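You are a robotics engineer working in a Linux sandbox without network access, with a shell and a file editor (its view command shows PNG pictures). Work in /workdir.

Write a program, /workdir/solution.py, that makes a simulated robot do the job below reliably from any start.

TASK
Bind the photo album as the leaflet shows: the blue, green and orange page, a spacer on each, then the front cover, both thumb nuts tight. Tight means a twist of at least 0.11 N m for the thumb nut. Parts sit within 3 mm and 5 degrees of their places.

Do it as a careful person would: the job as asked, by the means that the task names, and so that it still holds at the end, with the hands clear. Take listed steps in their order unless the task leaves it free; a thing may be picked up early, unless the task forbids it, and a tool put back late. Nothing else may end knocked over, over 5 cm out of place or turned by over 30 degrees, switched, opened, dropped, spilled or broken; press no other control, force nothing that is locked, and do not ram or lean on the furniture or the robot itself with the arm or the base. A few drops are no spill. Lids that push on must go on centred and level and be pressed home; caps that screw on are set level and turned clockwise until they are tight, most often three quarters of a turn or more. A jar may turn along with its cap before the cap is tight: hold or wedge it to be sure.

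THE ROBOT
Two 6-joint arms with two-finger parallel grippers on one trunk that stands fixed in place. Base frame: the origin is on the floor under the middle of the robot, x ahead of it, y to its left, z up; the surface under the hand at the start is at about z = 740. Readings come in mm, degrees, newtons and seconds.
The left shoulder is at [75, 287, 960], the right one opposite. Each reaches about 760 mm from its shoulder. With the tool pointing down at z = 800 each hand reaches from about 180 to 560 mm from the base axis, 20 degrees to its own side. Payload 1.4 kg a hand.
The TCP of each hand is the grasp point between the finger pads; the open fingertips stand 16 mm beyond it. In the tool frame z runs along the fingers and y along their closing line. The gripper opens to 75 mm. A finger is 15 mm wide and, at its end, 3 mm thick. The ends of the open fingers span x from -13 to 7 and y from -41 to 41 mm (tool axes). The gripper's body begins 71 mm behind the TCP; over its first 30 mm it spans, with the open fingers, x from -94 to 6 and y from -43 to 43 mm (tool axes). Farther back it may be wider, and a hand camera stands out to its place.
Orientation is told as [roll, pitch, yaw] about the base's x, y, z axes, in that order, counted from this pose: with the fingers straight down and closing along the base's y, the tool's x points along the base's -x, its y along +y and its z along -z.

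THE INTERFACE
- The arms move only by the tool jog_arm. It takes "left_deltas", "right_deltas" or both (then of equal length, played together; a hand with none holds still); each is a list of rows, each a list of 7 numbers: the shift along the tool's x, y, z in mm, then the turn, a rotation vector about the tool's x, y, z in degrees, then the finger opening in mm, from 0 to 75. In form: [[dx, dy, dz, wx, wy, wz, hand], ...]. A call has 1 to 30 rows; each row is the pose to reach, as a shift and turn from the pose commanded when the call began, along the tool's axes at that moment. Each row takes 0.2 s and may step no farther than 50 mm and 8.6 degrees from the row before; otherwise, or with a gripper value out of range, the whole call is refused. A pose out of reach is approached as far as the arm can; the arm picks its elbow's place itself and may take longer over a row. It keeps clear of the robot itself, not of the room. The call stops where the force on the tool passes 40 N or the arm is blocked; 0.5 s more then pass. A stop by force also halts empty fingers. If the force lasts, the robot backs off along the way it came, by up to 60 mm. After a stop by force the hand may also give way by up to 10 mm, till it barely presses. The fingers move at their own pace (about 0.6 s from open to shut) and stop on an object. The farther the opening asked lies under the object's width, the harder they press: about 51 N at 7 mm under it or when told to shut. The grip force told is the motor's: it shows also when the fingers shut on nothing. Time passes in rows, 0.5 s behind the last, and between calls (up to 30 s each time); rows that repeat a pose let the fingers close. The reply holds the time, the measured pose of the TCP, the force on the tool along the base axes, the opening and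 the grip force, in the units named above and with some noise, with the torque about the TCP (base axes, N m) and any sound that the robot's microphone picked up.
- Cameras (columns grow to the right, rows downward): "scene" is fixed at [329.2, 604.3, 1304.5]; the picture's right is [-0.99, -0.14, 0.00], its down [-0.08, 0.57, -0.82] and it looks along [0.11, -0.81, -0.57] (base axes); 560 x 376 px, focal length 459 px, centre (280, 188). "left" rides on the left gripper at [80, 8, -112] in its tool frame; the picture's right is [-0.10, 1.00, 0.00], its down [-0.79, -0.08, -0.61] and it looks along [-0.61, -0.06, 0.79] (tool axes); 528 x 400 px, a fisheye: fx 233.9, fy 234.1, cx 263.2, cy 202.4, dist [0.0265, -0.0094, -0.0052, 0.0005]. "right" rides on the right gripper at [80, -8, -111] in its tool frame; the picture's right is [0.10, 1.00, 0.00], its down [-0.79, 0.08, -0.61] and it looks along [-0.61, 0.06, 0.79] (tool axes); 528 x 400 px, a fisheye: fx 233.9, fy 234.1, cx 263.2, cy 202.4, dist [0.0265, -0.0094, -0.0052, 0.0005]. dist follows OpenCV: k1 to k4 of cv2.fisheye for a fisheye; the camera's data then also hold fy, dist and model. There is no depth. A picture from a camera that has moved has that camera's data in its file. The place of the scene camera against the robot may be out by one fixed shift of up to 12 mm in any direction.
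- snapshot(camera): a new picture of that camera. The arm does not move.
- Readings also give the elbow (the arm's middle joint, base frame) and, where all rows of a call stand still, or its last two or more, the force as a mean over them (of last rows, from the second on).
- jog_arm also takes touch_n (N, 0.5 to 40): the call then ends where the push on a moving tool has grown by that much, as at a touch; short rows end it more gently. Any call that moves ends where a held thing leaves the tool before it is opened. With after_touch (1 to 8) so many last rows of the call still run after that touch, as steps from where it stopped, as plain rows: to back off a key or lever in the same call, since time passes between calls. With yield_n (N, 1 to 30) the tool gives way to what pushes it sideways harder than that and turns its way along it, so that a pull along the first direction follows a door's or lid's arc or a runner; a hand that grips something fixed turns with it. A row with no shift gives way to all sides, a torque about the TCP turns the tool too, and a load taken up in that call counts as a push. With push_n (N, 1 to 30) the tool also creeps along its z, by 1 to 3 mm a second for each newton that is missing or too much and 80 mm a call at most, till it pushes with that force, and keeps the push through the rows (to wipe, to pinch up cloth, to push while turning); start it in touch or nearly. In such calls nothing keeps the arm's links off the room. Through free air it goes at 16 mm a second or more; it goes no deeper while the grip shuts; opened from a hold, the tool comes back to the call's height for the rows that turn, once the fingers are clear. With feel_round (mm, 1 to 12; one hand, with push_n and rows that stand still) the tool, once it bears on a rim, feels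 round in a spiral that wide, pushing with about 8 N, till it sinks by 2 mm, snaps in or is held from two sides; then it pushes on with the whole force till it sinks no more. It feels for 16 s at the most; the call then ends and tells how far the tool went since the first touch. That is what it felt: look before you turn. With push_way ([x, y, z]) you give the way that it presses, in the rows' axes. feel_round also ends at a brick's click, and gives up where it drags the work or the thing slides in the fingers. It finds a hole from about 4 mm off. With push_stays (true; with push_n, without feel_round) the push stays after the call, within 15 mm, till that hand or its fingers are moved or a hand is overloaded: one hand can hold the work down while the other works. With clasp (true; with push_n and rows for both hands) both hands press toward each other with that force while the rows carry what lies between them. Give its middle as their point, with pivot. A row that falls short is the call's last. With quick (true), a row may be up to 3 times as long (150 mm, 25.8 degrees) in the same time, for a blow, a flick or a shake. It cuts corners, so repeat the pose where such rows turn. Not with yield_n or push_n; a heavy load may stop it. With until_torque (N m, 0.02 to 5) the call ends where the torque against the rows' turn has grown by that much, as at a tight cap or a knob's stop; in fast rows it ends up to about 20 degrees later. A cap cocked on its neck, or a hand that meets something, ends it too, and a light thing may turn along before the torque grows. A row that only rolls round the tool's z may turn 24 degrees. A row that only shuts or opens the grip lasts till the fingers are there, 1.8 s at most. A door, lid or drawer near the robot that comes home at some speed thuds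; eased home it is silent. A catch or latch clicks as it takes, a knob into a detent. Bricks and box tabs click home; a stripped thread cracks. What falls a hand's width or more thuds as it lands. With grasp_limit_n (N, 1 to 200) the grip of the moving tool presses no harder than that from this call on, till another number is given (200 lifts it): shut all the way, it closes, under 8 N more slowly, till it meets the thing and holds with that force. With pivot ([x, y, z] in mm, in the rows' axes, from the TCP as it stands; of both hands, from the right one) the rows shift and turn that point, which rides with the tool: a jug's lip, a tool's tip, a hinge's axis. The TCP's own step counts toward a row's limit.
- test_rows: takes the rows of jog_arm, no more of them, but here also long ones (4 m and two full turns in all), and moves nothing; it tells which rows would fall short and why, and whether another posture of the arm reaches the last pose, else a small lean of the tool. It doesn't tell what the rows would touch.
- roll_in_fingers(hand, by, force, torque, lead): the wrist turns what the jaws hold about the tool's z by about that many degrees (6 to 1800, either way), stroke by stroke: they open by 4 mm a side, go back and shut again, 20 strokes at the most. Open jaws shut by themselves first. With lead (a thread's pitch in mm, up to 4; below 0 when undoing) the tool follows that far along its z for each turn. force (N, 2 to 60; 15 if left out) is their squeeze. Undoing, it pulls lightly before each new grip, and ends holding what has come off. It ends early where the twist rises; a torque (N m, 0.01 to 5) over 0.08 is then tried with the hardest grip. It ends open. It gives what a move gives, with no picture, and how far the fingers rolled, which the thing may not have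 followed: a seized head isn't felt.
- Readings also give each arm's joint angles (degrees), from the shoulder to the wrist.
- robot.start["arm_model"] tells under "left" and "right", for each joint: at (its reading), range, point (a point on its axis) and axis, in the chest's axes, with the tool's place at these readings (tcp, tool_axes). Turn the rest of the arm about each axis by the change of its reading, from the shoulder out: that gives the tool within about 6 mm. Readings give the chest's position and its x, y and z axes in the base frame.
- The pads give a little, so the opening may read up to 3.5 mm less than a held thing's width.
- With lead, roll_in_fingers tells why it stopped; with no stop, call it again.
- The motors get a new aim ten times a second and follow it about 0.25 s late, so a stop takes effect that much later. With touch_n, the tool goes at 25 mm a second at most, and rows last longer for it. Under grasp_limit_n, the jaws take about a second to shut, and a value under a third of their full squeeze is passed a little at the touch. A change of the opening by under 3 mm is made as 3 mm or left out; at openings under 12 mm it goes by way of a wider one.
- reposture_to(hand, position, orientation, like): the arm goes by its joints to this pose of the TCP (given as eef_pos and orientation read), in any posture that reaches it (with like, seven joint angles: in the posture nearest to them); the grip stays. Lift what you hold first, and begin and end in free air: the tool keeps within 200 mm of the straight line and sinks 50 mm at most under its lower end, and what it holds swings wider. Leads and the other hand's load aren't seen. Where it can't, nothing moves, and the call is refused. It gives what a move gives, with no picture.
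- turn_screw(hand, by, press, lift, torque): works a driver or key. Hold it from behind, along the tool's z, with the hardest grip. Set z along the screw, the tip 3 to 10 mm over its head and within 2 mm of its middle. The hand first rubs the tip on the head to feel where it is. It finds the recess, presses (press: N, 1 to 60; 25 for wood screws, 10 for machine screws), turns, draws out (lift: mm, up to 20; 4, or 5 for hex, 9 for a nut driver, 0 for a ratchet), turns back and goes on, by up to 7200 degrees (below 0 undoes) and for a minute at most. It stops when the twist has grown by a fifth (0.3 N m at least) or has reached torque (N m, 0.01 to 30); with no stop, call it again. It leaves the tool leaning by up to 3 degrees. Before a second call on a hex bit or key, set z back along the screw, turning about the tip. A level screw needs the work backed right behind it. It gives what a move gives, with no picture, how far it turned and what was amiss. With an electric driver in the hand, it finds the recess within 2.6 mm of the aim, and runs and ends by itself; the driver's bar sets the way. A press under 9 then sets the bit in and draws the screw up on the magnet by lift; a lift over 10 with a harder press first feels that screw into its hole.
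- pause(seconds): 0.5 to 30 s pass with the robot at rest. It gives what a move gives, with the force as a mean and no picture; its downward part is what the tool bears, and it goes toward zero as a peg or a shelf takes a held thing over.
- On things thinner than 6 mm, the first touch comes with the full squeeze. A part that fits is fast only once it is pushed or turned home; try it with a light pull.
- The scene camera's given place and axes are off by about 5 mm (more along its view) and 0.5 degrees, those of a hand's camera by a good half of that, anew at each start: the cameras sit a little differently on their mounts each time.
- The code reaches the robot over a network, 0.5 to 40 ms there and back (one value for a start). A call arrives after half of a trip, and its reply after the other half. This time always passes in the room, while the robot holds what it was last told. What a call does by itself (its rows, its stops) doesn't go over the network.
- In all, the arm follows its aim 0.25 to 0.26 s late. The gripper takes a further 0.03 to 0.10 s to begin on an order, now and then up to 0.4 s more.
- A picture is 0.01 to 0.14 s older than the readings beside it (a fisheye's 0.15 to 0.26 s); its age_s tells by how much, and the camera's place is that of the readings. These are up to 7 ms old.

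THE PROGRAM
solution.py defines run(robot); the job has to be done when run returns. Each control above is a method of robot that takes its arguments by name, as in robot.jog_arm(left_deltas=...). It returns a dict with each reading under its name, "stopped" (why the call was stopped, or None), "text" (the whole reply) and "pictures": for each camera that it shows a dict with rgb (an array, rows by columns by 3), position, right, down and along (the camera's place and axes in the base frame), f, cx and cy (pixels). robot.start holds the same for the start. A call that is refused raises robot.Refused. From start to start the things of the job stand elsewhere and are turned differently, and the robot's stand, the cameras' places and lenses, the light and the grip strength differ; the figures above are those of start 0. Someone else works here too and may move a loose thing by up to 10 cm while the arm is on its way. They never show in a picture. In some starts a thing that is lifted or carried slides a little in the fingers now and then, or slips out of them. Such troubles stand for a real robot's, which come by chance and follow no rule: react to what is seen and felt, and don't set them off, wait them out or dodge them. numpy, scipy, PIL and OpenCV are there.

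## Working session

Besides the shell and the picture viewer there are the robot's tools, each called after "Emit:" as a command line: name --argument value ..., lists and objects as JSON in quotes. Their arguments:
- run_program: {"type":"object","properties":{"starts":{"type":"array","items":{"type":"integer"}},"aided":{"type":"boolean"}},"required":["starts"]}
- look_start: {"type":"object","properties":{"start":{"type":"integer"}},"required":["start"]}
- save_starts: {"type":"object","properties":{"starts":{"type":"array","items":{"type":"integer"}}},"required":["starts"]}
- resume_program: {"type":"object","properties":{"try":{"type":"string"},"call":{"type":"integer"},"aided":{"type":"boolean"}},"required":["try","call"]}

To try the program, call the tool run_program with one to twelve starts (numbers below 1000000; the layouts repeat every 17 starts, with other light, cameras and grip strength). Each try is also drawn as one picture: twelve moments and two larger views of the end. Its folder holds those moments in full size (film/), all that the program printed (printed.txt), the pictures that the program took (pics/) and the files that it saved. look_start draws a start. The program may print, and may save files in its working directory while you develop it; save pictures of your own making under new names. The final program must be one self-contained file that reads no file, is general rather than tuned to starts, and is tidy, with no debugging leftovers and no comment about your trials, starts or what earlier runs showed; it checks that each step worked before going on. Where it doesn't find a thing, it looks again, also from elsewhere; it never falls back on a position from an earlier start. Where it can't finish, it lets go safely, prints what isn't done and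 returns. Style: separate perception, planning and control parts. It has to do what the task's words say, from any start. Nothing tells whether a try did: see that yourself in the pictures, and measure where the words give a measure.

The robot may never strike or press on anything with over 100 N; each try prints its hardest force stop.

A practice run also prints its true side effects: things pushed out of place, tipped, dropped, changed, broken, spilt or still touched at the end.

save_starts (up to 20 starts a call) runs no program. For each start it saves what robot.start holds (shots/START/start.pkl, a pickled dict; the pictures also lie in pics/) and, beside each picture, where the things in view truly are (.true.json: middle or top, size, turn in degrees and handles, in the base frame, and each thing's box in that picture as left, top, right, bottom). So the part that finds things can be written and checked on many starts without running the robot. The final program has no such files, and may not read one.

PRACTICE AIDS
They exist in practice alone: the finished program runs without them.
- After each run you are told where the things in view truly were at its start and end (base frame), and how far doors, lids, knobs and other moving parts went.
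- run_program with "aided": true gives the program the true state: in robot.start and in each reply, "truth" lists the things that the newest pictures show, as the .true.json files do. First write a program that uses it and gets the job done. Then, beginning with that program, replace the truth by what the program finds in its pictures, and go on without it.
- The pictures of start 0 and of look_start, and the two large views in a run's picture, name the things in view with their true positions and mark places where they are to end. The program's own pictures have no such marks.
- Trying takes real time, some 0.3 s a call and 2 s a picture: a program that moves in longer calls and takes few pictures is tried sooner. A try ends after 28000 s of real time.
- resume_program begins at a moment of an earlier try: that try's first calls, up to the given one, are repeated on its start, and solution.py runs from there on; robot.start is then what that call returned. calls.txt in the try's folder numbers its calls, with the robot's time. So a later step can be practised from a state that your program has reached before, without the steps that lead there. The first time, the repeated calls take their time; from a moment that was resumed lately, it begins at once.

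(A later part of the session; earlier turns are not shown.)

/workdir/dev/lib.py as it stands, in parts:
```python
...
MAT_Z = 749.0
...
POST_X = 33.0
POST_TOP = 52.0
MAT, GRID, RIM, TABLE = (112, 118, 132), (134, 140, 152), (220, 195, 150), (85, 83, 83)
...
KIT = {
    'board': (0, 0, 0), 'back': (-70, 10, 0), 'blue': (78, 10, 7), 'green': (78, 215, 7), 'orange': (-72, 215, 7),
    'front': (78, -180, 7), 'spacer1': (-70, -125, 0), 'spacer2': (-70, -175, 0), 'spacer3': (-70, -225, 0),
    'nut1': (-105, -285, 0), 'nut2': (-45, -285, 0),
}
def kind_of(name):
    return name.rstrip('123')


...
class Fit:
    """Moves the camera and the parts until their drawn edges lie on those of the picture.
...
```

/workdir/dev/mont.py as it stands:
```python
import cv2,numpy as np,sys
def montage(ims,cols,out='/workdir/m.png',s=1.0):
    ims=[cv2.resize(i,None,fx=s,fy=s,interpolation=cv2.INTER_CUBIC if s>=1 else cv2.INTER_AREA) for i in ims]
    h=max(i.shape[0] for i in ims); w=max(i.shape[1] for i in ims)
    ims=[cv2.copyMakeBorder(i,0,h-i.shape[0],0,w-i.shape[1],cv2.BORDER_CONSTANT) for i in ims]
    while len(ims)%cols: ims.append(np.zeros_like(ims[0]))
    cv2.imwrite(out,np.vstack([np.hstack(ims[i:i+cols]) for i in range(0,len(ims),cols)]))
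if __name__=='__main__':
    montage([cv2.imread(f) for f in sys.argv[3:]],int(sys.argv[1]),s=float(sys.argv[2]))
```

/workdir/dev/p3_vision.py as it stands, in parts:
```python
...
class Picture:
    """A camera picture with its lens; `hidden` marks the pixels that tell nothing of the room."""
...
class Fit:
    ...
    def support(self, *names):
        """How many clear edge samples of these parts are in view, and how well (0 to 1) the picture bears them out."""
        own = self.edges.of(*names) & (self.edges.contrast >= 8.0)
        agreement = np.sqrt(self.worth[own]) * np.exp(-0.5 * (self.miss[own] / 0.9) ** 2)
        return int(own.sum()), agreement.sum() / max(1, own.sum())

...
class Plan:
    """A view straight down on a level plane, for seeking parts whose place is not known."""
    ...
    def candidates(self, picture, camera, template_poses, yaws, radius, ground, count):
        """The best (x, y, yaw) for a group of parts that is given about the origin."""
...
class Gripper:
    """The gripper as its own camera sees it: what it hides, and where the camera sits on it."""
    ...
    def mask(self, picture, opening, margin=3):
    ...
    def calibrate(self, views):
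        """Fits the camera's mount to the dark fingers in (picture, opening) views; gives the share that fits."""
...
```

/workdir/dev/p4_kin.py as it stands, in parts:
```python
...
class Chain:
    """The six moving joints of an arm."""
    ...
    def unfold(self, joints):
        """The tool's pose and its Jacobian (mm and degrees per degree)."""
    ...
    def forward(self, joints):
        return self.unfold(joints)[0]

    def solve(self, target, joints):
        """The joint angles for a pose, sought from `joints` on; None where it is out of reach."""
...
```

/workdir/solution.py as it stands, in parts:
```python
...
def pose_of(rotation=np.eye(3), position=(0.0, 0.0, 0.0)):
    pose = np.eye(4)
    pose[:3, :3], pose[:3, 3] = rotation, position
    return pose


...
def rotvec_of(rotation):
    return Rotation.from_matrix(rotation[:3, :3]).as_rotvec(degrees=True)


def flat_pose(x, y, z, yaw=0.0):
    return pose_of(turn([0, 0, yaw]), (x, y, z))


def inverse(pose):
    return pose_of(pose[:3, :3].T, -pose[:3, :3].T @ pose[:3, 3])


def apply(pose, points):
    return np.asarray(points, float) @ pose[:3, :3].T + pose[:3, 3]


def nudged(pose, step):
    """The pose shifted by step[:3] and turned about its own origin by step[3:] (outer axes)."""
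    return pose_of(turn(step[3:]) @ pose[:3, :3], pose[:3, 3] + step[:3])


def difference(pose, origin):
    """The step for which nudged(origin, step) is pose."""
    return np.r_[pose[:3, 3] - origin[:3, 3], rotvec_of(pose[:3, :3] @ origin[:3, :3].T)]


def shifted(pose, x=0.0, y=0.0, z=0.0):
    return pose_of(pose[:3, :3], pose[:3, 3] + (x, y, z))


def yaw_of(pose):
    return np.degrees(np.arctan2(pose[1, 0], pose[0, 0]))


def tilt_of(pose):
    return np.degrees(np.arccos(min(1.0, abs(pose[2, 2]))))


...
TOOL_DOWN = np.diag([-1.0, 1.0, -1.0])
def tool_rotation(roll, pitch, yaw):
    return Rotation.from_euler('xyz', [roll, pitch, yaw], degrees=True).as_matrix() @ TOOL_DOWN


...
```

```bash
cd /workdir/dev; cat >> p4_kin.py <<'PYEOF'
class Bias:
    """What lies between the joints' readings and the tool's true pose, learnt from the hand's camera:
    an offset of each joint, a shift of the whole arm, and the rest that the last picture left."""
    PRIOR = np.array([2, 2, 2, 2, 2, 4, 8, 8, 3.0]) ** -2.0
    NOISE = np.array([1.5, 1.5, 1.5, 0.3, 0.3, 0.3])

    def __init__(self, chain):
        self.chain, self.views = chain, []
        self.offsets, self.shift, self.rest = np.zeros(6), np.zeros(3), np.zeros(6)

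    def true_pose(self, joints):
        return nudged(shifted(self.chain.forward(joints + self.offsets), *self.shift), self.rest)

    def joints_for(self, pose, near):
        joints = self.chain.solve(shifted(nudged(pose, -self.rest), *-self.shift), near + self.offsets)
        return None if joints is None else joints - self.offsets

    def learn(self, joints, camera, mount):
        self.views = [view for view in self.views if np.abs(view[0] - joints).max() > 6] + [(joints, camera)]
        for _ in range(2):
            information, pull = np.diag(self.PRIOR), -self.PRIOR * np.r_[self.offsets, self.shift]
            for angles, seen in self.views:
                tool, jacobian = self.chain.unfold(angles + self.offsets)
                jacobian = np.c_[jacobian, np.eye(6, 3)] / self.NOISE[:, None]
                information += jacobian.T @ jacobian
                pull += jacobian.T @ (difference(seen @ inverse(mount), shifted(tool, *self.shift)) / self.NOISE)
            step = np.linalg.solve(information, pull)
            self.offsets, self.shift = self.offsets + step[:6], self.shift + step[6:]
        self.rest = np.zeros(6)
        self.rest = difference(camera @ inverse(mount), self.true_pose(joints))

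    def strain(self, pose):
        """How awkward a pose is for the arm; infinite where it is out of reach or nearly so."""
        joints = self.joints_for(pose, self.chain.zero)
        if joints is None:
            return np.inf
        margin = np.minimum(joints - self.chain.low, self.chain.high - joints).min()
        elbow = joints[2]
        if margin < 7 or elbow < 36:
            return np.inf
        return (max(0.0, 75 - elbow) / 20) ** 2 + (max(0.0, 25 - margin) / 12) ** 2


PYEOF
cat > p5_plan.py <<'PYEOF'
# ======================================================================
# Planning: grasps, and which hand takes a part where
# ======================================================================

FINGERTIP = 15.6
CARRY_Z = MAT_Z + POST_TOP + 20

# For each kind: the handle's middle on the face that it stands on, its width,
# and the yaws (with their costs) at which the fingers can close on it.
ROUND = tuple((yaw, abs(yaw) / 45) for yaw in range(-90, 91, 15))
HANDLES = {
    'blue': ((-12, -4, 3), 26.0, ROUND),
    'green': ((-12, -4, 3), 24.5, ((0, 0), (90, 2), (-90, 2), (180, 0))),
    'orange': ((-12, -4, 3), 26.0, ((30, 0), (-30, 0), (90, 2), (-90, 2), (150, 0), (-150, 0))),
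    'front': ((13, -8, 4), 38.0, ((0, 0), (180, 0))),
    'spacer': ((0, 0, 0), 18.0, ((0, 0), (180, 0))),
    'nut': ((0, 0, 1.5), 20.0, ROUND),
}
THICKNESS = {'back': 4, 'blue': 3, 'green': 3, 'orange': 3, 'front': 4, 'spacer': 9, 'nut': 12}
HOLES = {kind: np.array([(-POST_X, 64, 0), (POST_X, 64, 0)]) for kind in ('blue', 'green', 'orange', 'front')}
HOLES.update(spacer=np.array([(-POST_X, 0, 0), (POST_X, 0, 0)]), nut=np.zeros((1, 3)))


def grasp_pose(kind, yaw, lean):
    """The tool's pose in a part's frame, with the fingertips just clear of the face under the handle."""
    rotation = tool_rotation(0, -lean, yaw)
    contact = np.array([1.3 + 0.1 * lean, 0, FINGERTIP])
    lowest = min((rotation @ ((x, 0, FINGERTIP) - contact))[2] for x in (-3.9, 6.8))
    return pose_of(rotation, np.add(HANDLES[kind][0], (0, 0, 1.0 - lowest)) - rotation @ contact)


def lifted(pose):
    return shifted(pose, z=max(0.0, CARRY_Z - pose[2, 3]))


def grasp_options(arms, kind, poses, leans=(0, 7, 14, 21, 28)):
    """(cost, arm, grasp) for each grasp that suits all these poses of a part, the best first."""
    options = []
    for arm in arms:
        for yaw, yaw_cost in HANDLES[kind][2]:
            for lean in leans:
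                grasp, cost = grasp_pose(kind, yaw, lean), yaw_cost + (lean / 14) ** 2
                for pose in poses + [lifted(pose) for pose in poses]:
                    if cost < np.inf:
                        cost += arm.bias.strain(pose @ grasp) / 2
                if cost < np.inf:
                    options.append((cost, arm, grasp))
    return sorted(options, key=lambda option: option[0])


PYEOF
cat > p6_arm.py <<'PYEOF'
# ======================================================================
# Control: one arm
# ======================================================================

class Trouble(Exception):
    """A step did not work out."""


class Arm:
    """Moves an arm to true poses. Its joints stick, so exact poses are come at with a run-up from one side."""
    LAG = np.array([0.11, 0.45, 0.3, 0.35, 0.32, 0.19])
    RUN_UP = np.array([0.8, 1.6, 1.6, 1.6, 1.2, 1.0])

    def __init__(self, robot, side):
        self.robot, self.side = robot, side
        chest = pose_of(np.array(robot.start['chest axes']).T, robot.start['chest position'])
        self.chain = Chain(robot.start['arm_model'][side], chest)
        self.bias = Bias(self.chain)
        self.note(robot.start)
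        self.aim, self.grip = self.joints, 75.0
        camera = Picture(robot.start['pictures'][side]).told_pose
        self.gripper = Gripper(inverse(self.chain.forward(self.joints)) @ camera)

    def note(self, reply):
        told = pose_of(tool_rotation(*reply[f'{self.side}_orientation']), reply[f'{self.side}_eef_pos'])
        rounded = np.array(reply[f'{self.side}_joint angles'])[self.chain.used]
        exact = self.chain.solve(told, rounded)
        self.joints = rounded if exact is None else exact
        self.opening = reply[f'{self.side}_opening']
        self.force, self.torque = np.array(reply[f'{self.side}_wrist_force']), np.array(reply[f'{self.side}_ft_torque'])

    @property
    def pose(self):
        return self.bias.true_pose(self.joints)

    def joints_for(self, pose):
        joints = self.bias.joints_for(pose, self.chain.zero)
        if joints is None or np.any(joints < self.chain.low) or np.any(joints > self.chain.high):
            raise Trouble(f'the {self.side} arm does not reach {np.round(pose[:3, 3])}')
        return joints

    def leg(self, start, end, pace):
        """Poses from one set of joint angles to another, the tool going straight at about `pace` mm a row."""
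        first, last = self.chain.forward(start)[:3, 3], self.chain.forward(end)[:3, 3]
        count = int(np.ceil(max(np.linalg.norm(last - first) / pace, np.linalg.norm(end - start) / 5, 1)))
        shares = np.arange(1, count + 1) / count
        if pace > 10:
            shares = (shares + 0.5 - 0.5 * np.cos(np.pi * shares)) / 2
        return [pose_of(self.chain.forward(start + share * (end - start))[:3, :3], first + share * (last - first))
                for share in shares]

    def play(self, legs, **options):
        """Goes through (joint angles, pace) legs; gives the reason if the robot stopped on the way."""
        command, poses = self.chain.forward(self.aim), []
        for aim, pace in legs:
            poses += self.leg(self.aim, aim, pace)
            self.aim = aim
        poses.append(poses[-1])
        for first in range(0, len(poses), 30):
            steps = [inverse(command) @ pose for pose in poses[first:first + 30]]
            rows = [[*map(float, np.r_[step[:3, 3], rotvec_of(step)]), float(self.grip)] for step in steps]
            reply = self.robot.jog_arm(**{f'{self.side}_deltas': rows}, **options)
            command = command @ steps[-1]
            self.note(reply)
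            trace('jog', self, reply, rows=len(rows))  # dev
            if reply['stopped']:
                self.aim = self.joints
                return reply['stopped']
        return None

    def legs_through(self, poses, pace):
        legs, last = [], self.aim
        for pose in poses:
            joints = self.joints_for(pose)
            legs.append((joints + self.LAG * np.tanh((joints - last) / 0.5), pace))
            last = joints
        return legs

    def go(self, legs):
        stopped = self.play(legs)
        if stopped:
            raise Trouble(f'the {self.side} arm was stopped: {stopped}')

    def move(self, *poses, pace=28.0):
        self.go(self.legs_through(poses, pace))

    def settle(self, pose, via=()):
        """Comes down on a pose in free air so that each joint's friction acts the same way every time."""
        joints = self.joints_for(pose)
        rise = self.joints_for(shifted(pose, z=8)) - joints
        self.sense = np.r_[1, np.sign(rise[1:4]), 1, 1]
        aim = joints - self.LAG * self.sense
        above = aim + rise + self.RUN_UP * self.sense
        self.go(self.legs_through(via, 28.0) + [(above, 20.0), (above, 20.0), (above, 20.0), (aim, 2.5)])
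        drift = self.joints - joints
        self.aim = self.aim + drift * (0.4 if np.abs(drift).max() < 0.6 else 1.0)

    def sink(self, pose, pace=2.0):
        """Goes on downward after settle()."""
        self.go([(self.joints_for(pose) - self.LAG * self.sense, pace)])

    def set_grip(self, opening):
        self.grip = opening
        self.go([(self.aim, 1.0)] * 3)

    def picture(self):
        picture = Picture(self.robot.snapshot(camera=self.side)['pictures'][self.side])
        trace('snapshot', self, None)  # dev
        return picture


PYEOF
cat > trace.py <<'PYEOF'
import pickle, time
LOG = []
CALLS = [0]
def trace(tag, arm, reply, **more):
    if tag in ('jog', 'snapshot'):
        CALLS[0] += 1
    entry = dict(tag=tag, call=CALLS[0], **more)
    if arm is not None:
        entry.update(side=arm.side, joints=arm.joints, aim=arm.aim, pose=arm.pose, opening=arm.opening, mount=arm.gripper.mount)
    if reply is not None:
        entry['reply'] = {k: v for k, v in reply.items() if k not in ('pictures',)}
        if reply.get('stopped'): say('STOP', reply['stopped'])
        for line in reply.get('text', '').split('\n'):
            if 'sound' in line.lower() or 'heard' in line.lower(): say('SOUND', line)
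    LOG.append(entry)
def say(*a):
    with np.printoptions(precision=2, suppress=True, linewidth=200):
        print(f'[{CALLS[0]}]', *[round(float(x), 2) if isinstance(x, (float, np.floating)) else x for x in a])
def dump():
    pickle.dump(LOG, open('log.pkl', 'wb'))
def checkpoint(job):
    robot = job.robot
    for o in (job, *job.arms): o.robot = None
    memo = lambda o: {k: v for k, v in vars(o).items()}
    state = dict(calls=CALLS[0], poses=job.poses, arms=[dict(joints=a.joints, aim=a.aim, grip=a.grip, opening=a.opening, chain=vars(a.chain), bias={k: v for k, v in vars(a.bias).items() if k != 'chain'}, gripper=vars(a.gripper), side=a.side, sense=getattr(a, 'sense', None)) for a in job.arms],
                 rest={k: v for k, v in vars(job).items() if k not in ('arms', 'robot', 'poses', 'fit') and not isinstance(v, Arm)}, active=[k for k, v in vars(job).items() if isinstance(v, Arm)], active_side=[v.side for k, v in vars(job).items() if isinstance(v, Arm)])
    pickle.dump(state, open(f'state{CALLS[0]}.pkl', 'wb'))
    for o in (job, *job.arms): o.robot = robot
    say('checkpoint')
def restore(robot, path):
    state = pickle.load(open(path, 'rb'))
    job = Job.__new__(Job); job.robot = robot; job.poses = state['poses']; vars(job).update(state['rest']); job.arms = []
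    for s in state['arms']:
        a = Arm.__new__(Arm); a.robot = robot
        a.chain = Chain.__new__(Chain); vars(a.chain).update(s.pop('chain'))
        a.bias = Bias(a.chain); vars(a.bias).update(s.pop('bias'))
        a.gripper = Gripper(None); vars(a.gripper).update(s.pop('gripper'))
        vars(a).update(s); job.arms.append(a)
    for k, side in zip(state['active'], state['active_side']): setattr(job, k, [a for a in job.arms if a.side == side][0])
    CALLS[0] = state['calls']
    return job
PYEOF
cat > build.py <<'PYEOF'
import glob,sys,re
# build.py [main file]  -> dev build ; build.py final -> tidy build
src=''.join(open(f).read() for f in sorted(glob.glob('/workdir/dev/p[0-9]_*.py')))
if sys.argv[1]=='final':
    src=''.join(l for l in src.splitlines(True) if not l.rstrip().endswith('# dev'))
else:
    src+='\n\n'+open('/workdir/dev/trace.py').read()+'\n\n'+open('/workdir/dev/'+sys.argv[1]).read()
compile(src,'s','exec')
open('/workdir/solution.py','w').write(src)
PYEOF
cat > p7_job.py <<'PYEOF'
class Job:
    def __init__(self, robot):
        self.robot = robot
        self.arms = [Arm(robot, 'left'), Arm(robot, 'right')]
        self.poses = {}
        self.held, self.in_hand = None, None
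PYEOF
cat > x1.py <<'PYEOF'
NEAR=np.r_[3,3,3,1,1,1.]; FAR=np.r_[15,15,15,4,4,4.]
def look(job, arm, subjects=(), levels=Fit.MEDIUM, cam=NEAR, sub=np.r_[3,3,.2,.1,.1,3.], hs=np.r_[1.5,1.5,1.5,2,2,2.], tag=''):
    picture=arm.picture(); arm.gripper.mask(picture,arm.opening)
    poses=dict(job.poses); spread={'camera':cam}
    for s in subjects: spread[s]=sub
    if job.held: poses[job.held]=arm.pose@job.in_hand; spread[job.held]=hs
    before=arm.pose
    fit=Fit(picture,arm.pose@arm.gripper.mount,poses,spread,levels,held=job.held)
    arm.bias.learn(arm.joints,fit.camera,arm.gripper.mount)
    msg=['look',tag,'surprise',difference(arm.pose,before),'room',np.array(fit.support(*[n for n in poses if n!=job.held]))]
    for s in subjects: msg+=[s,difference(fit.poses[s],poses[s]),np.array(fit.support(s))]; job.poses[s]=fit.poses[s]
    if job.held:
        msg+=['held',difference(fit.poses[job.held],arm.pose@job.in_hand),np.array(fit.support(job.held))]
        job.in_hand=inverse(arm.pose)@fit.poses[job.held]; job.poses[job.held]=fit.poses[job.held]
    say(*msg,'F',arm.force)
    trace('look',arm,None,poses=dict(fit.poses),camera=fit.camera,held=job.held,name=tag)
    return fit
def park(arm):
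    s=1 if arm.side=='left' else -1
    p=arm.pose
    arm.grip=75
    arm.move(shifted(p,z=max(0,900-p[2,3])),pose_of(tool_rotation(0,0,20*s),(270,400*s,960)))
def start(job):
    poses0={n:flat_pose(*v) for n,v in KIT.items()}; found=[]
    for arm in job.arms:
        pic=Picture(job.robot.start['pictures'][arm.side]); arm.gripper.mask(pic,75,8)
        x,y,yaw=Plan((430,0,753),(330,620),5).candidates(pic,pic.told_pose,poses0,np.arange(-12,13,4.),(200,340),TABLE,1)[0]
        B=flat_pose(x,y,749,yaw)
        f=Fit(pic,pic.told_pose,{n:B@p for n,p in poses0.items()},{'camera':FAR},Fit.WIDE)
        found.append((pic.told_pose@inverse(f.camera)@B,inverse(B)@f.camera))
    B=flat_pose(*np.mean([f[0][:2,3] for f in found],0),749,np.mean([yaw_of(f[0]) for f in found]))
    job.poses={n:B@p for n,p in poses0.items()}
    for arm,f in zip(job.arms,found): arm.bias.learn(arm.joints,B@f[1],arm.gripper.mount)
    for k in(0,1):
        arm=job.arms[k]; park(job.arms[1-k])
        at=lambda z:job.poses['back']@pose_of(tool_rotation(0,-5,0),(-45,-10,z))
        arm.move(at(170)); look(job,arm,[n for n in job.poses if n!='board'],Fit.WIDE,FAR,tag='survey')
        arm.move(at(75)); views=[]
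        for op in(75,40,20):
            arm.set_grip(op); views.append((arm.picture(),arm.opening))
        say('calib',arm.gripper.calibrate(views),difference(arm.gripper.mount,arm.gripper.told_mount))
        look(job,arm,['back'],Fit.COARSE,FAR,tag='calib')
def pick(job,arm,name,grasp):
    kind=kind_of(name); width=HANDLES[kind][1]
    arm.grip=width+18
    T=job.poses[name]@grasp
    here=arm.pose
    arm.settle(shifted(T,z=25),via=[shifted(here,z=max(0,850-here[2,3])),shifted(T,z=850-T[2,3])])
    look(job,arm,[name],Fit.COARSE,tag='hover')
    for k in range(3):
        T=job.poses[name]@grasp
        arm.settle(T); look(job,arm,[name],tag='at grasp')
        e=difference(arm.pose,job.poses[name]@grasp); say('grasp error',e)
        if np.abs(e[:2]).max()<1.5 and abs(e[2])<1.2: break
    arm.set_grip(0); say('closed',arm.opening)
    look(job,arm,[name],tag='closed')
    job.held,job.in_hand=name,inverse(arm.pose)@job.poses[name]
    arm.move(shifted(arm.pose,z=25),pace=6); say('lifted',arm.opening)
    look(job,arm,tag='lifted')
def hole_errors(job,goal):
    h=HOLES[kind_of(job.held)]
    return apply(job.poses[job.held],h)-apply(goal,h)
def thread(job,arm,goal):
    name=job.held
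    top=shifted(goal,z=job.poses['back'][2,3]+POST_TOP-goal[2,3])
    tool=lambda p:p@inverse(job.in_hand)
    arm.settle(tool(shifted(top,z=9)),via=[tool(lifted(job.poses[name])),tool(lifted(goal))])
    look(job,arm,tag='over')
    for k in range(6):
        arm.settle(tool(shifted(top,z=2.5))); look(job,arm,tag='align')
        e=hole_errors(job,top); say('holes',e.ravel())
        if np.linalg.norm(e[:,:2],axis=1).max()<0.7: break
    checkpoint(job)
    arm.sink(tool(shifted(top,z=-5)),1.0); look(job,arm,tag='in'); say('holes',hole_errors(job,top).ravel())
    e=hole_errors(job,top)
    if e[:,2].max()>-2: raise Trouble('not in')
    arm.sink(tool(shifted(goal,z=4)),3.0); look(job,arm,tag='low'); say('holes',hole_errors(job,goal).ravel())
    arm.sink(tool(shifted(goal,z=-1)),1.5); look(job,arm,tag='down'); say('holes',hole_errors(job,goal).ravel())
    arm.set_grip(HANDLES[kind_of(name)][1]+16); job.held=None; job.poses[name]=goal
    arm.move(shifted(arm.pose,z=20),pace=6); arm.move(shifted(arm.pose,z=850-arm.pose[2,3]))
    look(job,arm,[name],sub=np.r_[2,2,1,1,1,2.],tag='placed')
def run(robot):
    job=Job(robot)
    try:
        start(job); checkpoint(job); z=4; active=job.arms[1]
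        for name in('blue','spacer1','green'):
            kind=kind_of(name); goal=job.poses['back']@flat_pose(0,64 if kind=='spacer' else 0,z); z+=THICKNESS[kind]
            cost,arm,grasp=grasp_options(job.arms,kind,[job.poses[name],goal])[0]
            say('=====',name,arm.side,cost,tilt_of(grasp),yaw_of(grasp@pose_of(TOOL_DOWN)))
            if arm is not active: park(active); active=arm
            pick(job,arm,name,grasp); thread(job,arm,goal); checkpoint(job)
    except Trouble as t: say('TROUBLE',t)
    finally: dump()
PYEOF
python build.py x1.py
```

```text
(no output)
```

Emit:
run_program --starts '[2]' --aided true

```text
start 2: the program ran to its end; ended at 163 s after 97 calls; force stops 0; side effects: none; picture: runs/007_start2/film.png
truly, at the start (base frame, mm): album page middle [462.0, -20.0, 762.0], turned -90.0 degrees; album spacer middle [314.0, -155.0, 753.0], turned -90.0 degrees; album page middle [462.0, 185.0, 762.0], turned -90.0 degrees; album spacer middle [314.0, -205.0, 753.0], turned -90.0 degrees; album page middle [312.0, 185.0, 762.0], turned -90.0 degrees; album spacer middle [314.0, -255.0, 753.0], turned -90.0 degrees; front cover middle [462.0, -210.0, 763.0], turned -90.0 degrees; thumb nut middle [279.0, -315.0, 755.0], turned -90.0 degrees; thumb nut middle [339.0, -315.0, 755.0], turned -90.0 degrees; back cover middle [314.0, -20.0, 775.0], turned -90.0 degrees; photo album project board middle [384.0, -30.0, 748.0], turned -90.0 degrees; photo album leaflet middle [669.0, -125.0, 873.0], turned -90.0 degrees; yellow rainbow t-shirt middle [494.0, -549.0, 773.0], its own corners (two of the hem, then the upper outer ends) [[428.0, -552.0, 741.0], [484.0, -554.0, 741.0], [522.0, -647.0, 741.0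], [436.0, -471.0, 746.0]], the middle of its top edge [577.0, -555.0, 742.0], 20% lying open
truly, at the end (base frame, mm): album page middle [314.0, -21.0, 759.0], turned -90.0 degrees; album spacer middle [313.0, 44.0, 760.0], turned -90.0 degrees; album page middle [313.0, -20.0, 771.0], turned -90.0 degrees; album spacer middle [314.0, -205.0, 753.0], turned -90.0 degrees; album page middle [312.0, 185.0, 762.0], turned -90.0 degrees; album spacer middle [314.0, -255.0, 753.0], turned -90.0 degrees; front cover middle [462.0, -210.0, 763.0], turned -90.0 degrees; thumb nut middle [279.0, -315.0, 755.0], turned -90.0 degrees; thumb nut middle [339.0, -315.0, 755.0], turned -90.0 degrees; back cover middle [314.0, -20.0, 775.0], turned -90.0 degrees; photo album project board middle [384.0, -30.0, 748.0], turned -90.0 degrees; yellow rainbow t-shirt middle [494.0, -549.0, 773.0], its own corners (two of the hem, then the upper outer ends) [[428.0, -552.0, 741.0], [484.0, -554.0, 741.0], [522.0, -647.0, 741.0], [436.0, -471.0, 746.0]], the middle of its top edge [577.0, -555.0, 742.0], 20% lying open; photo album leaflet middle [669.0, -125.0, 873.0], turned -90.0 degrees
6.      0.64] held [-0.19 -0.24  0.37  0.1   0.1  -0.41] [52.    0.65] F [-0.7  0.1 -0.6]
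[67] holes [-0.21 -1.    4.5  -0.18 -1.64  4.38]
[69] look down surprise [ 0.4   0.23  0.04 -0.06 -0.02 -0.07] room [1151.      0.64] held [-0.19  0.05  0.44  0.01  0.17  0.14] [51.    0.71] F [0.  0.  0.4]
[69] holes [-0.14 -0.6   0.23 -0.13 -0.7  -0.19]
[73] look placed surprise [-0.09  0.73 -0.21  0.07  0.21  0.03] room [1698.      0.68] spacer1 [-0.44 -0.63 -0.11  0.01  0.02  0.47] [91.   0.8] F [-0.6  0.1  0.3]
[73] checkpoint
[73] ===== green left 0.0 0.0 0.0
[77] look hover surprise [-6.1   3.24  1.55 -0.58 -0.28 -0.14] room [765.     0.63] green [0.42 0.01 0.02 0.01 0.   0.08] [262.     0.69] F [0.1 0.4 0.1]
[79] look at grasp surprise [-0.22  0.22  0.   -0.04  0.   -0.07] room [629.     0.63] green [-0.05 -0.02  0.01  0.01  0.   -0.07] [252.     0.67] F [0.  0.3 0.8]
[79] grasp error [ 0.34  0.77 -0.08 -0.06 -0.09  0.11]
[80] closed 22.6
[81] look closed surprise [ 0.15  0.1  -0.06  0.02 -0.02  0.01] room [630.     0.64] green [ 0.05  0.55  0.03 -0.01  0.    0.15] [247.     0.67] F [-1.3  0.2  1.1]
[82] lifted 22.6
[83] look lifted surprise [ 0.26 -0.11 -0.04  0.07 -0.15  0.04] room [428.     0.55] held [ 0.12 -0.07 -0.18 -0.19 -0.16  0.  ] [247.     0.68] F [-0.3 -0.3 -0.2]
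[85] look over surprise [ 1.73 -0.96 -1.93  0.36  0.28 -0.06] room [1284.      0.65] held [-0.1   0.19  0.24  0.05  0.41  1.02] [244.     0.66] F [-0.1  0.2 -0.7]
[87] look align surprise [ 0.03  0.28  0.19 -0.04  0.13 -0.04] room [1264.      0.65] held [ 0.01 -0.02 -0.01 -0.03  0.03 -0.01] [244.     0.66] F [-0.1  0.2  0. ]
[87] holes [ 0.07 -0.3   1.9   0.07 -0.35  1.87]
[87] checkpoint
[89] look in surprise [ 0.06  0.05  0.1  -0.02 -0.02  0.03] room [1196.      0.64] held [-0.09  0.03  0.06 -0.06 -0.01  0.04] [232.     0.68] F [ 0.8 -0.1  0.8]
[89] holes [-0.2   0.27 -5.17 -0.21  0.3  -5.29]
[91] look low surprise [-0.15 -0.06  1.11  0.07 -0.04  0.  ] room [1168.      0.63] held [-0.08  0.1  -0.18  0.96  1.21 -0.06] [227.     0.68] F [ 1.4 -2.  10.2]
[91] holes [ 0.06  0.34 27.71  0.05  0.31 26.3 ]
[93] look down surprise [ 0.39  0.35  0.6  -0.02  0.07  0.01] room [1157.      0.63] held [-0.07  0.18 -0.09  1.15  0.34  0.17] [226.     0.69] F [ 0.5 -0.6 13.1]
[93] holes [-0.17  0.38 27.71 -0.18  0.43 27.03]
[97] look placed surprise [-0.33 -0.37 -2.21  0.07  0.04  0.13] room [1486.      0.65] green [-1.17  0.02 -0.38  0.21  0.2  -0.21] [279.     0.65] F [ 1.7 -2.4  0.5]
[97] checkpoint
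```

```bash
cd /workdir; cat runs/007_start2/printed.txt | cut -c1-220; tail -5 runs/007_start2/calls.txt | cut -c1-300; ls runs/007_start2
```

```text
[3] look survey surprise [ 8.09 -0.78 -1.86  0.59  0.24 -0.  ] room [1944.      0.68] back [-0.53 -0.01 -0.07 -0.    0.01 -0.  ] [234.    0.8] blue [-0.11 -0.37 -0.   -0.    0.   -0.17] [221.     0.62] green [ 0.08  0.44
[10] calib 0.83 [-0.51 -0.11  0.09 -0.05  0.19 -0.1 ]
[11] look calib surprise [ 0.5  -0.23 -0.1  -0.07 -0.33  0.03] room [1544.      0.63] back [ 0.15 -0.13 -0.08 -0.    0.    0.  ] [181.     0.72] F [-0.5 -1.1 -0.1]
[14] look survey surprise [-6.78 -7.7  -2.22 -0.32  0.05 -0.03] room [1893.      0.69] back [-0.19 -0.01 -0.   -0.01 -0.01 -0.11] [232.     0.78] blue [-0.25 -0.29 -0.   -0.01 -0.    0.03] [246.     0.57] green [-0.39 -0
[21] calib 0.74 [-0.77 -0.05  0.64  0.09  0.16 -0.22]
[22] look calib surprise [-0.11 -0.53  0.24 -0.09 -0.11 -0.16] room [1529.      0.66] back [ 0.15 -0.05 -0.02 -0.01 -0.    0.02] [180.     0.72] F [0.  0.1 0.3]
[22] checkpoint
[22] ===== blue right 1.15 14.0 0.0
[24] look hover surprise [-1.64  1.69 -1.37  0.35 -0.07  0.35] room [979.     0.58] blue [ 0.24  0.56 -0.09 -0.   -0.01  0.15] [275.     0.68] F [-1.3 -0.3 -1.1]
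[26] look at grasp surprise [-0.13  0.09  0.06  0.02  0.05 -0.01] room [833.    0.6] blue [ 0.    0.04 -0.1  -0.   -0.02  0.07] [252.    0.7] F [0.3 1.5 0.3]
[26] grasp error [ 0.11  1.08  0.73  0.1  -0.14 -0.26]
[27] closed 24.3
[28] look closed surprise [ 0.07 -0.02 -0.05  0.01 -0.02 -0.02] room [842.     0.59] blue [ 0.04  0.87 -0.04 -0.01 -0.02 -0.16] [258.     0.69] F [0.4 1.9 1.6]
[29] lifted 24.3
[30] look lifted surprise [ 0.2  -0.3  -0.24 -0.01 -0.   -0.11] room [671.     0.54] held [ 0.15 -0.02 -0.    0.03 -0.2  -0.04] [260.     0.65] F [ 0.1  1.7 -1.3]
[32] look over surprise [-0.07 -1.14  0.85 -0.21  0.09  0.01] room [1559.      0.63] held [-0.2   0.06  0.18  0.01  0.05  0.1 ] [260.     0.67] F [-0.2 -0.6 -0.8]
[34] look align surprise [ 0.02  0.14 -0.39 -0.05 -0.04  0.02] room [1500.      0.61] held [ 0.08  0.03 -0.04  0.05 -0.1   0.  ] [259.     0.68] F [-0.2  0.8  0.1]
[34] holes [-0.51 -1.1   1.43 -0.51 -1.01  1.67]
[36] look align surprise [-0.09 -0.09  0.06  0.08 -0.02  0.04] room [1498.      0.62] held [ 0.04 -0.01 -0.07 -0.03  0.05 -0.04] [260.     0.68] F [0.1 0.4 0.8]
[36] holes [-0.25 -0.79  2.57 -0.24 -0.91  2.43]
[38] look align surprise [ 0.12 -0.12  0.14 -0.07  0.01 -0.09] room [1506.      0.63] held [-0.08  0.02  0.04 -0.    0.06  0.04] [260.     0.68] F [-0.9  0.7  0.2]
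[38] holes [ 0.05 -0.27  2.03  0.05 -0.23  1.69]
[38] checkpoint
[40] look in surprise [ 0.03 -0.06 -0.09 -0.02  0.04  0.02] room [1456.      0.61] held [ 0.06 -0.02 -0.04 -0.06 -0.05 -0.04] [249.     0.69] F [ 0.1 -1.  -0.4]
[40] holes [ 0.16 -0.76 -6.29  0.16 -0.75 -6.62]
[42] look low surprise [ 0.79 -0.13 -0.21  0.01 -0.01  0.03] room [1129.      0.58] held [ 0.15 -0.04 -0.11  0.04  0.05 -0.06] [242.     0.63] F [-0.2  0.2  0.2]
[42] holes [ 1.24 -0.57  3.9   1.24 -0.59  3.52]
[44] look down surprise [ 0.24 -0.37  0.   -0.04  0.03 -0.02] room [1073.     0.6] held [ 0.1  -0.01 -0.01  0.09  0.03  0.  ] [244.    0.7] F [0.  0.3 1.2]
[44] holes [ 1.18 -0.74  0.4   1.18 -0.77  0.07]
[48] look placed surprise [-0.43 -0.11  0.21  0.08 -0.03 -0.11] room [1885.      0.64] blue [ 1.07 -1.34  0.    0.1  -0.    0.02] [299.     0.68] F [ 0.   1.1 -0.2]
[48] checkpoint
[48] ===== spacer1 right 0.04 0.0 0.0
[50] look hover surprise [ 3.05  1.95  1.14  0.3  -0.26 -0.04] room [1399.      0.63] spacer1 [ 0.33 -0.1  -0.04 -0.    0.    0.13] [106.     0.76] F [0.8 0.4 0.2]
[52] look at grasp surprise [-0.16 -0.18 -0.01  0.04 -0.08 -0.01] room [1224.      0.62] spacer1 [ 0.01 -0.04 -0.05 -0.    0.01 -0.02] [106.     0.72] F [-0.2  0.3  1.4]
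[52] grasp error [ 0.15  0.36 -0.1   0.07 -0.09  0.05]
[53] closed 16.9
[54] look closed surprise [ 0.09 -0.15 -0.08 -0.   -0.03  0.05] room [1224.      0.62] spacer1 [ 0.23 -0.2  -0.04 -0.    0.   -0.11] [62.   0.7] F [-1.1 -0.3  0.6]
[55] lifted 16.9
[56] look lifted surprise [ 0.54  0.19 -0.16  0.07  0.   -0.14] room [1300.      0.63] held [ 0.29  0.1  -0.95 -0.27  0.19  0.08] [63.    0.69] F [-0.3  1.2 -0.5]
[59] look over surprise [-2.65 -1.38 -2.02 -0.71  0.25  0.12] room [1503.      0.66] held [ 0.3   0.06 -0.19 -0.07 -0.53 -0.01] [62.    0.66] F [-0.5  0.5 -0.5]
[61] look align surprise [ 0.14 -0.19  0.12  0.07 -0.03  0.  ] room [1474.      0.66] held [ 0.02 -0.07 -0.09 -0.08  0.02 -0.11] [62.    0.67] F [ 1.1 -0.6 -0.1]
[61] holes [ 0.68 -0.42  2.3   0.7  -0.83  2.17]
[63] look align surprise [-0.14  0.17 -0.17 -0.04 -0.03  0.05] room [1458.      0.66] held [ 0.11  0.05 -0.12 -0.06 -0.17  0.1 ] [62.    0.67] F [ 0.2  0.3 -0.1]
[63] holes [-0.25  0.21  1.87 -0.24  0.21  2.07]
[63] checkpoint
[65] look in surprise [ 0.14 -0.02  0.03  0.   -0.01 -0.02] room [1427.      0.66] held [-0.07 -0.06 -0.06 -0.08  0.06 -0.1 ] [63.    0.65] F [ 0.3 -0.2  1.2]
[65] holes [-0.2  -0.96 -5.6  -0.2  -1.1  -5.8 ]
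[67] look low surprise [ 0.2  -0.77 -0.26 -0.02 -0.06 -0.02] room [1186.      0.64] held [-0.19 -0.24  0.37  0.1   0.1  -0.41] [52.    0.65] F [-0.7  0.1 -0.6]
[67] holes [-0.21 -1.    4.5  -0.18 -1.64  4.38]
[69] look down surprise [ 0.4   0.23  0.04 -0.06 -0.02 -0.07] room [1151.      0.64] held [-0.19  0.05  0.44  0.01  0.17  0.14] [51.    0.71] F [0.  0.  0.4]
[69] holes [-0.14 -0.6   0.23 -0.13 -0.7  -0.19]
[73] look placed surprise [-0.09  0.73 -0.21  0.07  0.21  0.03] room [1698.      0.68] spacer1 [-0.44 -0.63 -0.11  0.01  0.02  0.47] [91.   0.8] F [-0.6  0.1  0.3]
[73] checkpoint
[73] ===== green left 0.0 0.0 0.0
[77] look hover surprise [-6.1   3.24  1.55 -0.58 -0.28 -0.14] room [765.     0.63] green [0.42 0.01 0.02 0.01 0.   0.08] [262.     0.69] F [0.1 0.4 0.1]
[79] look at grasp surprise [-0.22  0.22  0.   -0.04  0.   -0.07] room [629.     0.63] green [-0.05 -0.02  0.01  0.01  0.   -0.07] [252.     0.67] F [0.  0.3 0.8]
[79] grasp error [ 0.34  0.77 -0.08 -0.06 -0.09  0.11]
[80] closed 22.6
[81] look closed surprise [ 0.15  0.1  -0.06  0.02 -0.02  0.01] room [630.     0.64] green [ 0.05  0.55  0.03 -0.01  0.    0.15] [247.     0.67] F [-1.3  0.2  1.1]
[82] lifted 22.6
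[83] look lifted surprise [ 0.26 -0.11 -0.04  0.07 -0.15  0.04] room [428.     0.55] held [ 0.12 -0.07 -0.18 -0.19 -0.16  0.  ] [247.     0.68] F [-0.3 -0.3 -0.2]
[85] look over surprise [ 1.73 -0.96 -1.93  0.36  0.28 -0.06] room [1284.      0.65] held [-0.1   0.19  0.24  0.05  0.41  1.02] [244.     0.66] F [-0.1  0.2 -0.7]
[87] look align surprise [ 0.03  0.28  0.19 -0.04  0.13 -0.04] room [1264.      0.65] held [ 0.01 -0.02 -0.01 -0.03  0.03 -0.01] [244.     0.66] F [-0.1  0.2  0. ]
[87] holes [ 0.07 -0.3   1.9   0.07 -0.35  1.87]
[87] checkpoint
[89] look in surprise [ 0.06  0.05  0.1  -0.02 -0.02  0.03] room [1196.      0.64] held [-0.09  0.03  0.06 -0.06 -0.01  0.04] [232.     0.68] F [ 0.8 -0.1  0.8]
[89] holes [-0.2   0.27 -5.17 -0.21  0.3  -5.29]
[91] look low surprise [-0.15 -0.06  1.11  0.07 -0.04  0.  ] room [1168.      0.63] held [-0.08  0.1  -0.18  0.96  1.21 -0.06] [227.     0.68] F [ 1.4 -2.  10.2]
[91] holes [ 0.06  0.34 27.71  0.05  0.31 26.3 ]
[93] look down surprise [ 0.39  0.35  0.6  -0.02  0.07  0.01] room [1157.      0.63] held [-0.07  0.18 -0.09  1.15  0.34  0.17] [226.     0.69] F [ 0.5 -0.6 13.1]
[93] holes [-0.17  0.38 27.71 -0.18  0.43 27.03]
[97] look placed surprise [-0.33 -0.37 -2.21  0.07  0.04  0.13] room [1486.      0.65] green [-1.17  0.02 -0.38  0.21  0.2  -0.21] [279.     0.65] F [ 1.7 -2.4  0.5]
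[97] checkpoint
93 158.4 s snapshot
94 160.2 s jog_arm
95 162.1 s jog_arm
96 163.2 s jog_arm
97 163.3 s snapshot
calls.txt
film
film.png
log.pkl
pics
printed.txt
solution.py
state22.pkl
state38.pkl
state48.pkl
state63.pkl
state73.pkl
state87.pkl
state97.pkl
```

View /workdir/runs/007_start2/film.png

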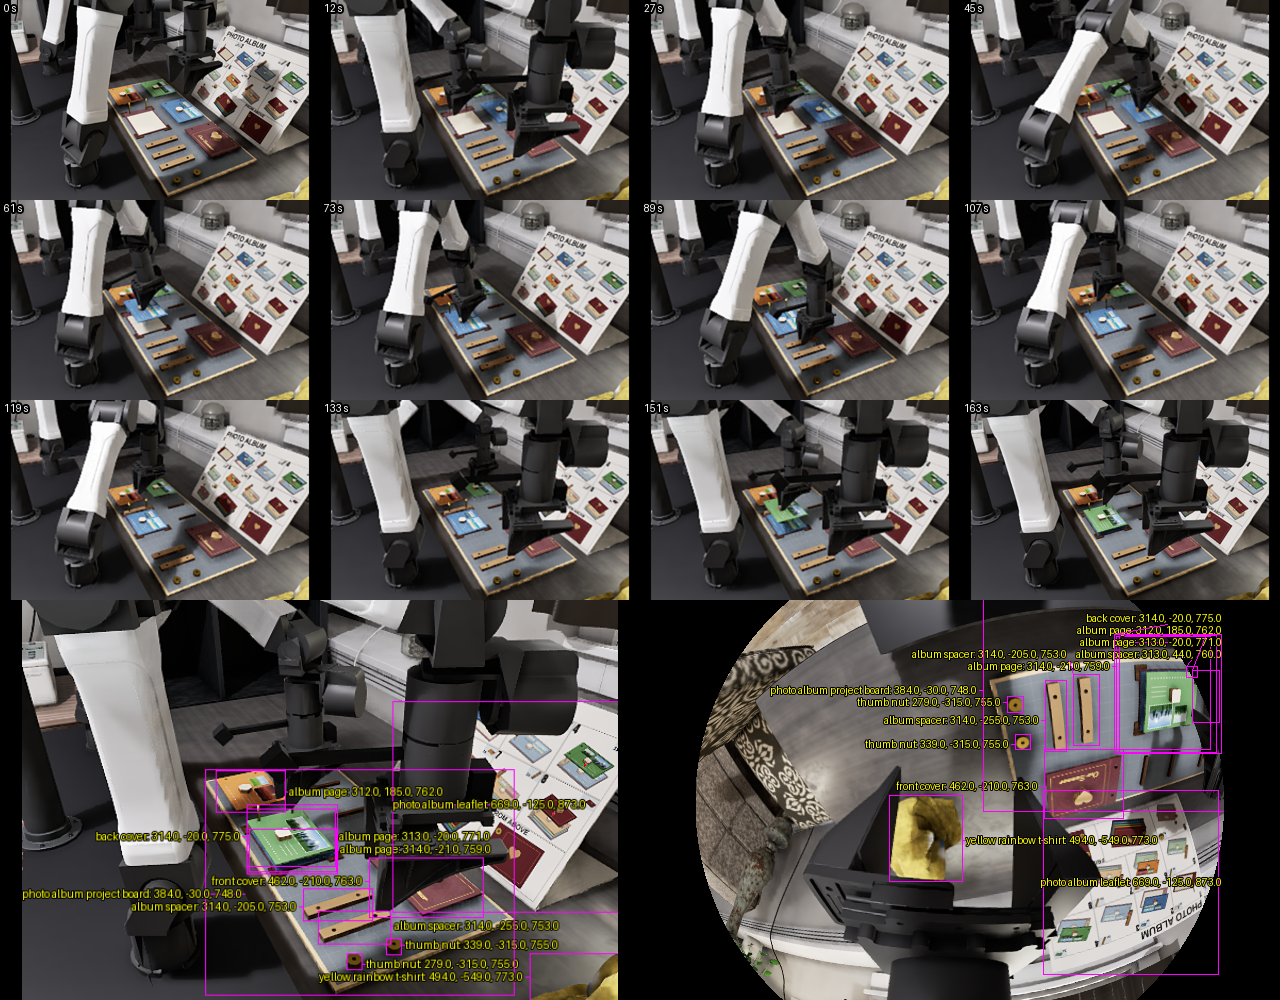

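```bash
cd /workdir; ls runs/007_start2/pics | grep png | tr '\n' ' '; P=runs/007_start2/pics; python dev/mont.py 3 1.0 $P/034_right.png $P/048_right.png $P/063_right.png $P/073_right.png $P/091_left.png $P/097_left.png; python - <<'PYEOF'
import pickle,numpy as np
L=pickle.load(open('/workdir/runs/007_start2/log.pkl','rb'))
for e in L:
    if e['tag']=='jog' and e['call'] in (88,90,92,94): print(e['call'],e['reply']['text'][:900]); print([ (t['name'],t['centre'],t['yaw'],t['tilt']) for t in e['reply'].get('truth',[])][:12])
PYEOF
```

```text
000_left.png 000_right.png 000_scene.png 004_left.png 007_left.png 010_left.png 012_left.png 013_left.png 017_right.png 021_right.png 023_right.png 025_right.png 026_right.png 029_right.png 031_right.png 034_right.png 036_right.png 039_right.png 041_right.png 044_right.png 046_right.png 049_right.png 051_right.png 054_right.png 058_right.png 061_right.png 063_right.png 066_right.png 068_right.png 072_right.png 074_right.png 077_right.png 079_right.png 082_right.png 084_right.png 089_right.png 095_left.png 097_left.png 099_left.png 102_left.png 104_left.png 107_left.png 109_left.png 111_left.png 113_left.png 118_left.png 88 t: 153.7
left_eef_pos: [302.9, -26.7, 816.5]
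left_orientation: [-0.6, 0.0, 4.4]
left_wrist_force: [0.8, -0.1, 0.8]
left_ft_torque: [0.01, 0.02, 0.01]
left_opening: 22.6
left_grip_force: 55.8
left_joint angles: [48.3, 42.3, 0.0, 84.4, 52.8, 89.6, 52.7]
left_elbow: [192.2, 151.8, 1154.9]
right_eef_pos: [253.5, -389.9, 963.0]
right_orientation: [0.8, 0.7, -22.0]
right_wrist_force: [-0.7, 0.7, -0.3]
right_ft_torque: [0.02, -0.04, 0.01]
right_opening: 74.7
right_grip_force: 0.0
right_joint angles: [-24.9, -2.4, 0.0, 111.0, 72.2, 89.2, -2.9]
right_elbow: [68.1, -303.8, 1224.0]
left joints allow a turn about the tool's z of: [180.0, -60.0]
chest position: [-0.0, -0.1, 959.9]
chest axes: [[1.0, 0.0, 0.0], [0.0, 1.0, 0.0], [0.0, 0.0, 1.0]][ WARN:0@0.014] global loadsave.cpp:275 findDecoder imread_('runs/007_start2/pics/048_right.png'): can't open/read file: check file path/integrity
[ WARN:0@0.021] global loadsave.cpp:275 findDecoder imread_('runs/007_start2/pics/073_right.png'): can't open/read file: check file path/integrity
[ WARN:0@0.021] global loadsave.cpp:275 findDecoder imread_('runs/007_start2/pics/091_left.png'): can't open/read file: check file path/integrity
Traceback (most recent call last):
  File "/workdir/dev/mont.py", line 9, in <module>
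    montage([cv2.imread(f) for f in sys.argv[3:]],int(sys.argv[1]),s=float(sys.argv[2]))
    ~~~~~~~^^^^^^^^^^^^^^^^^^^^^^^^^^^^^^^^^^^^^^^^^^^^^^^^^^^^^^^^^^^^^^^^^^^^^^^^^^^^^
  File "/workdir/dev/mont.py", line 3, in montage
    ims=[cv2.resize(i,None,fx=s,fy=s,interpolation=cv2.INTER_CUBIC if s>=1 else cv2.INTER_AREA) for i in ims]
         ~~~~~~~~~~^^^^^^^^^^^^^^^^^^^^^^^^^^^^^^^^^^^^^^^^^^^^^^^^^^^^^^^^^^^^^^^^^^^^^^^^^^^^
cv2.error: OpenCV(4.12.0) /io/opencv/modules/imgproc/src/resize.cpp:4208: error: (-215:Assertion failed) !ssize.empty() in function 'resize'

Traceback (most recent call last):
  File "<stdin>", line 4, in <module>
KeyError: 'yaw'
```

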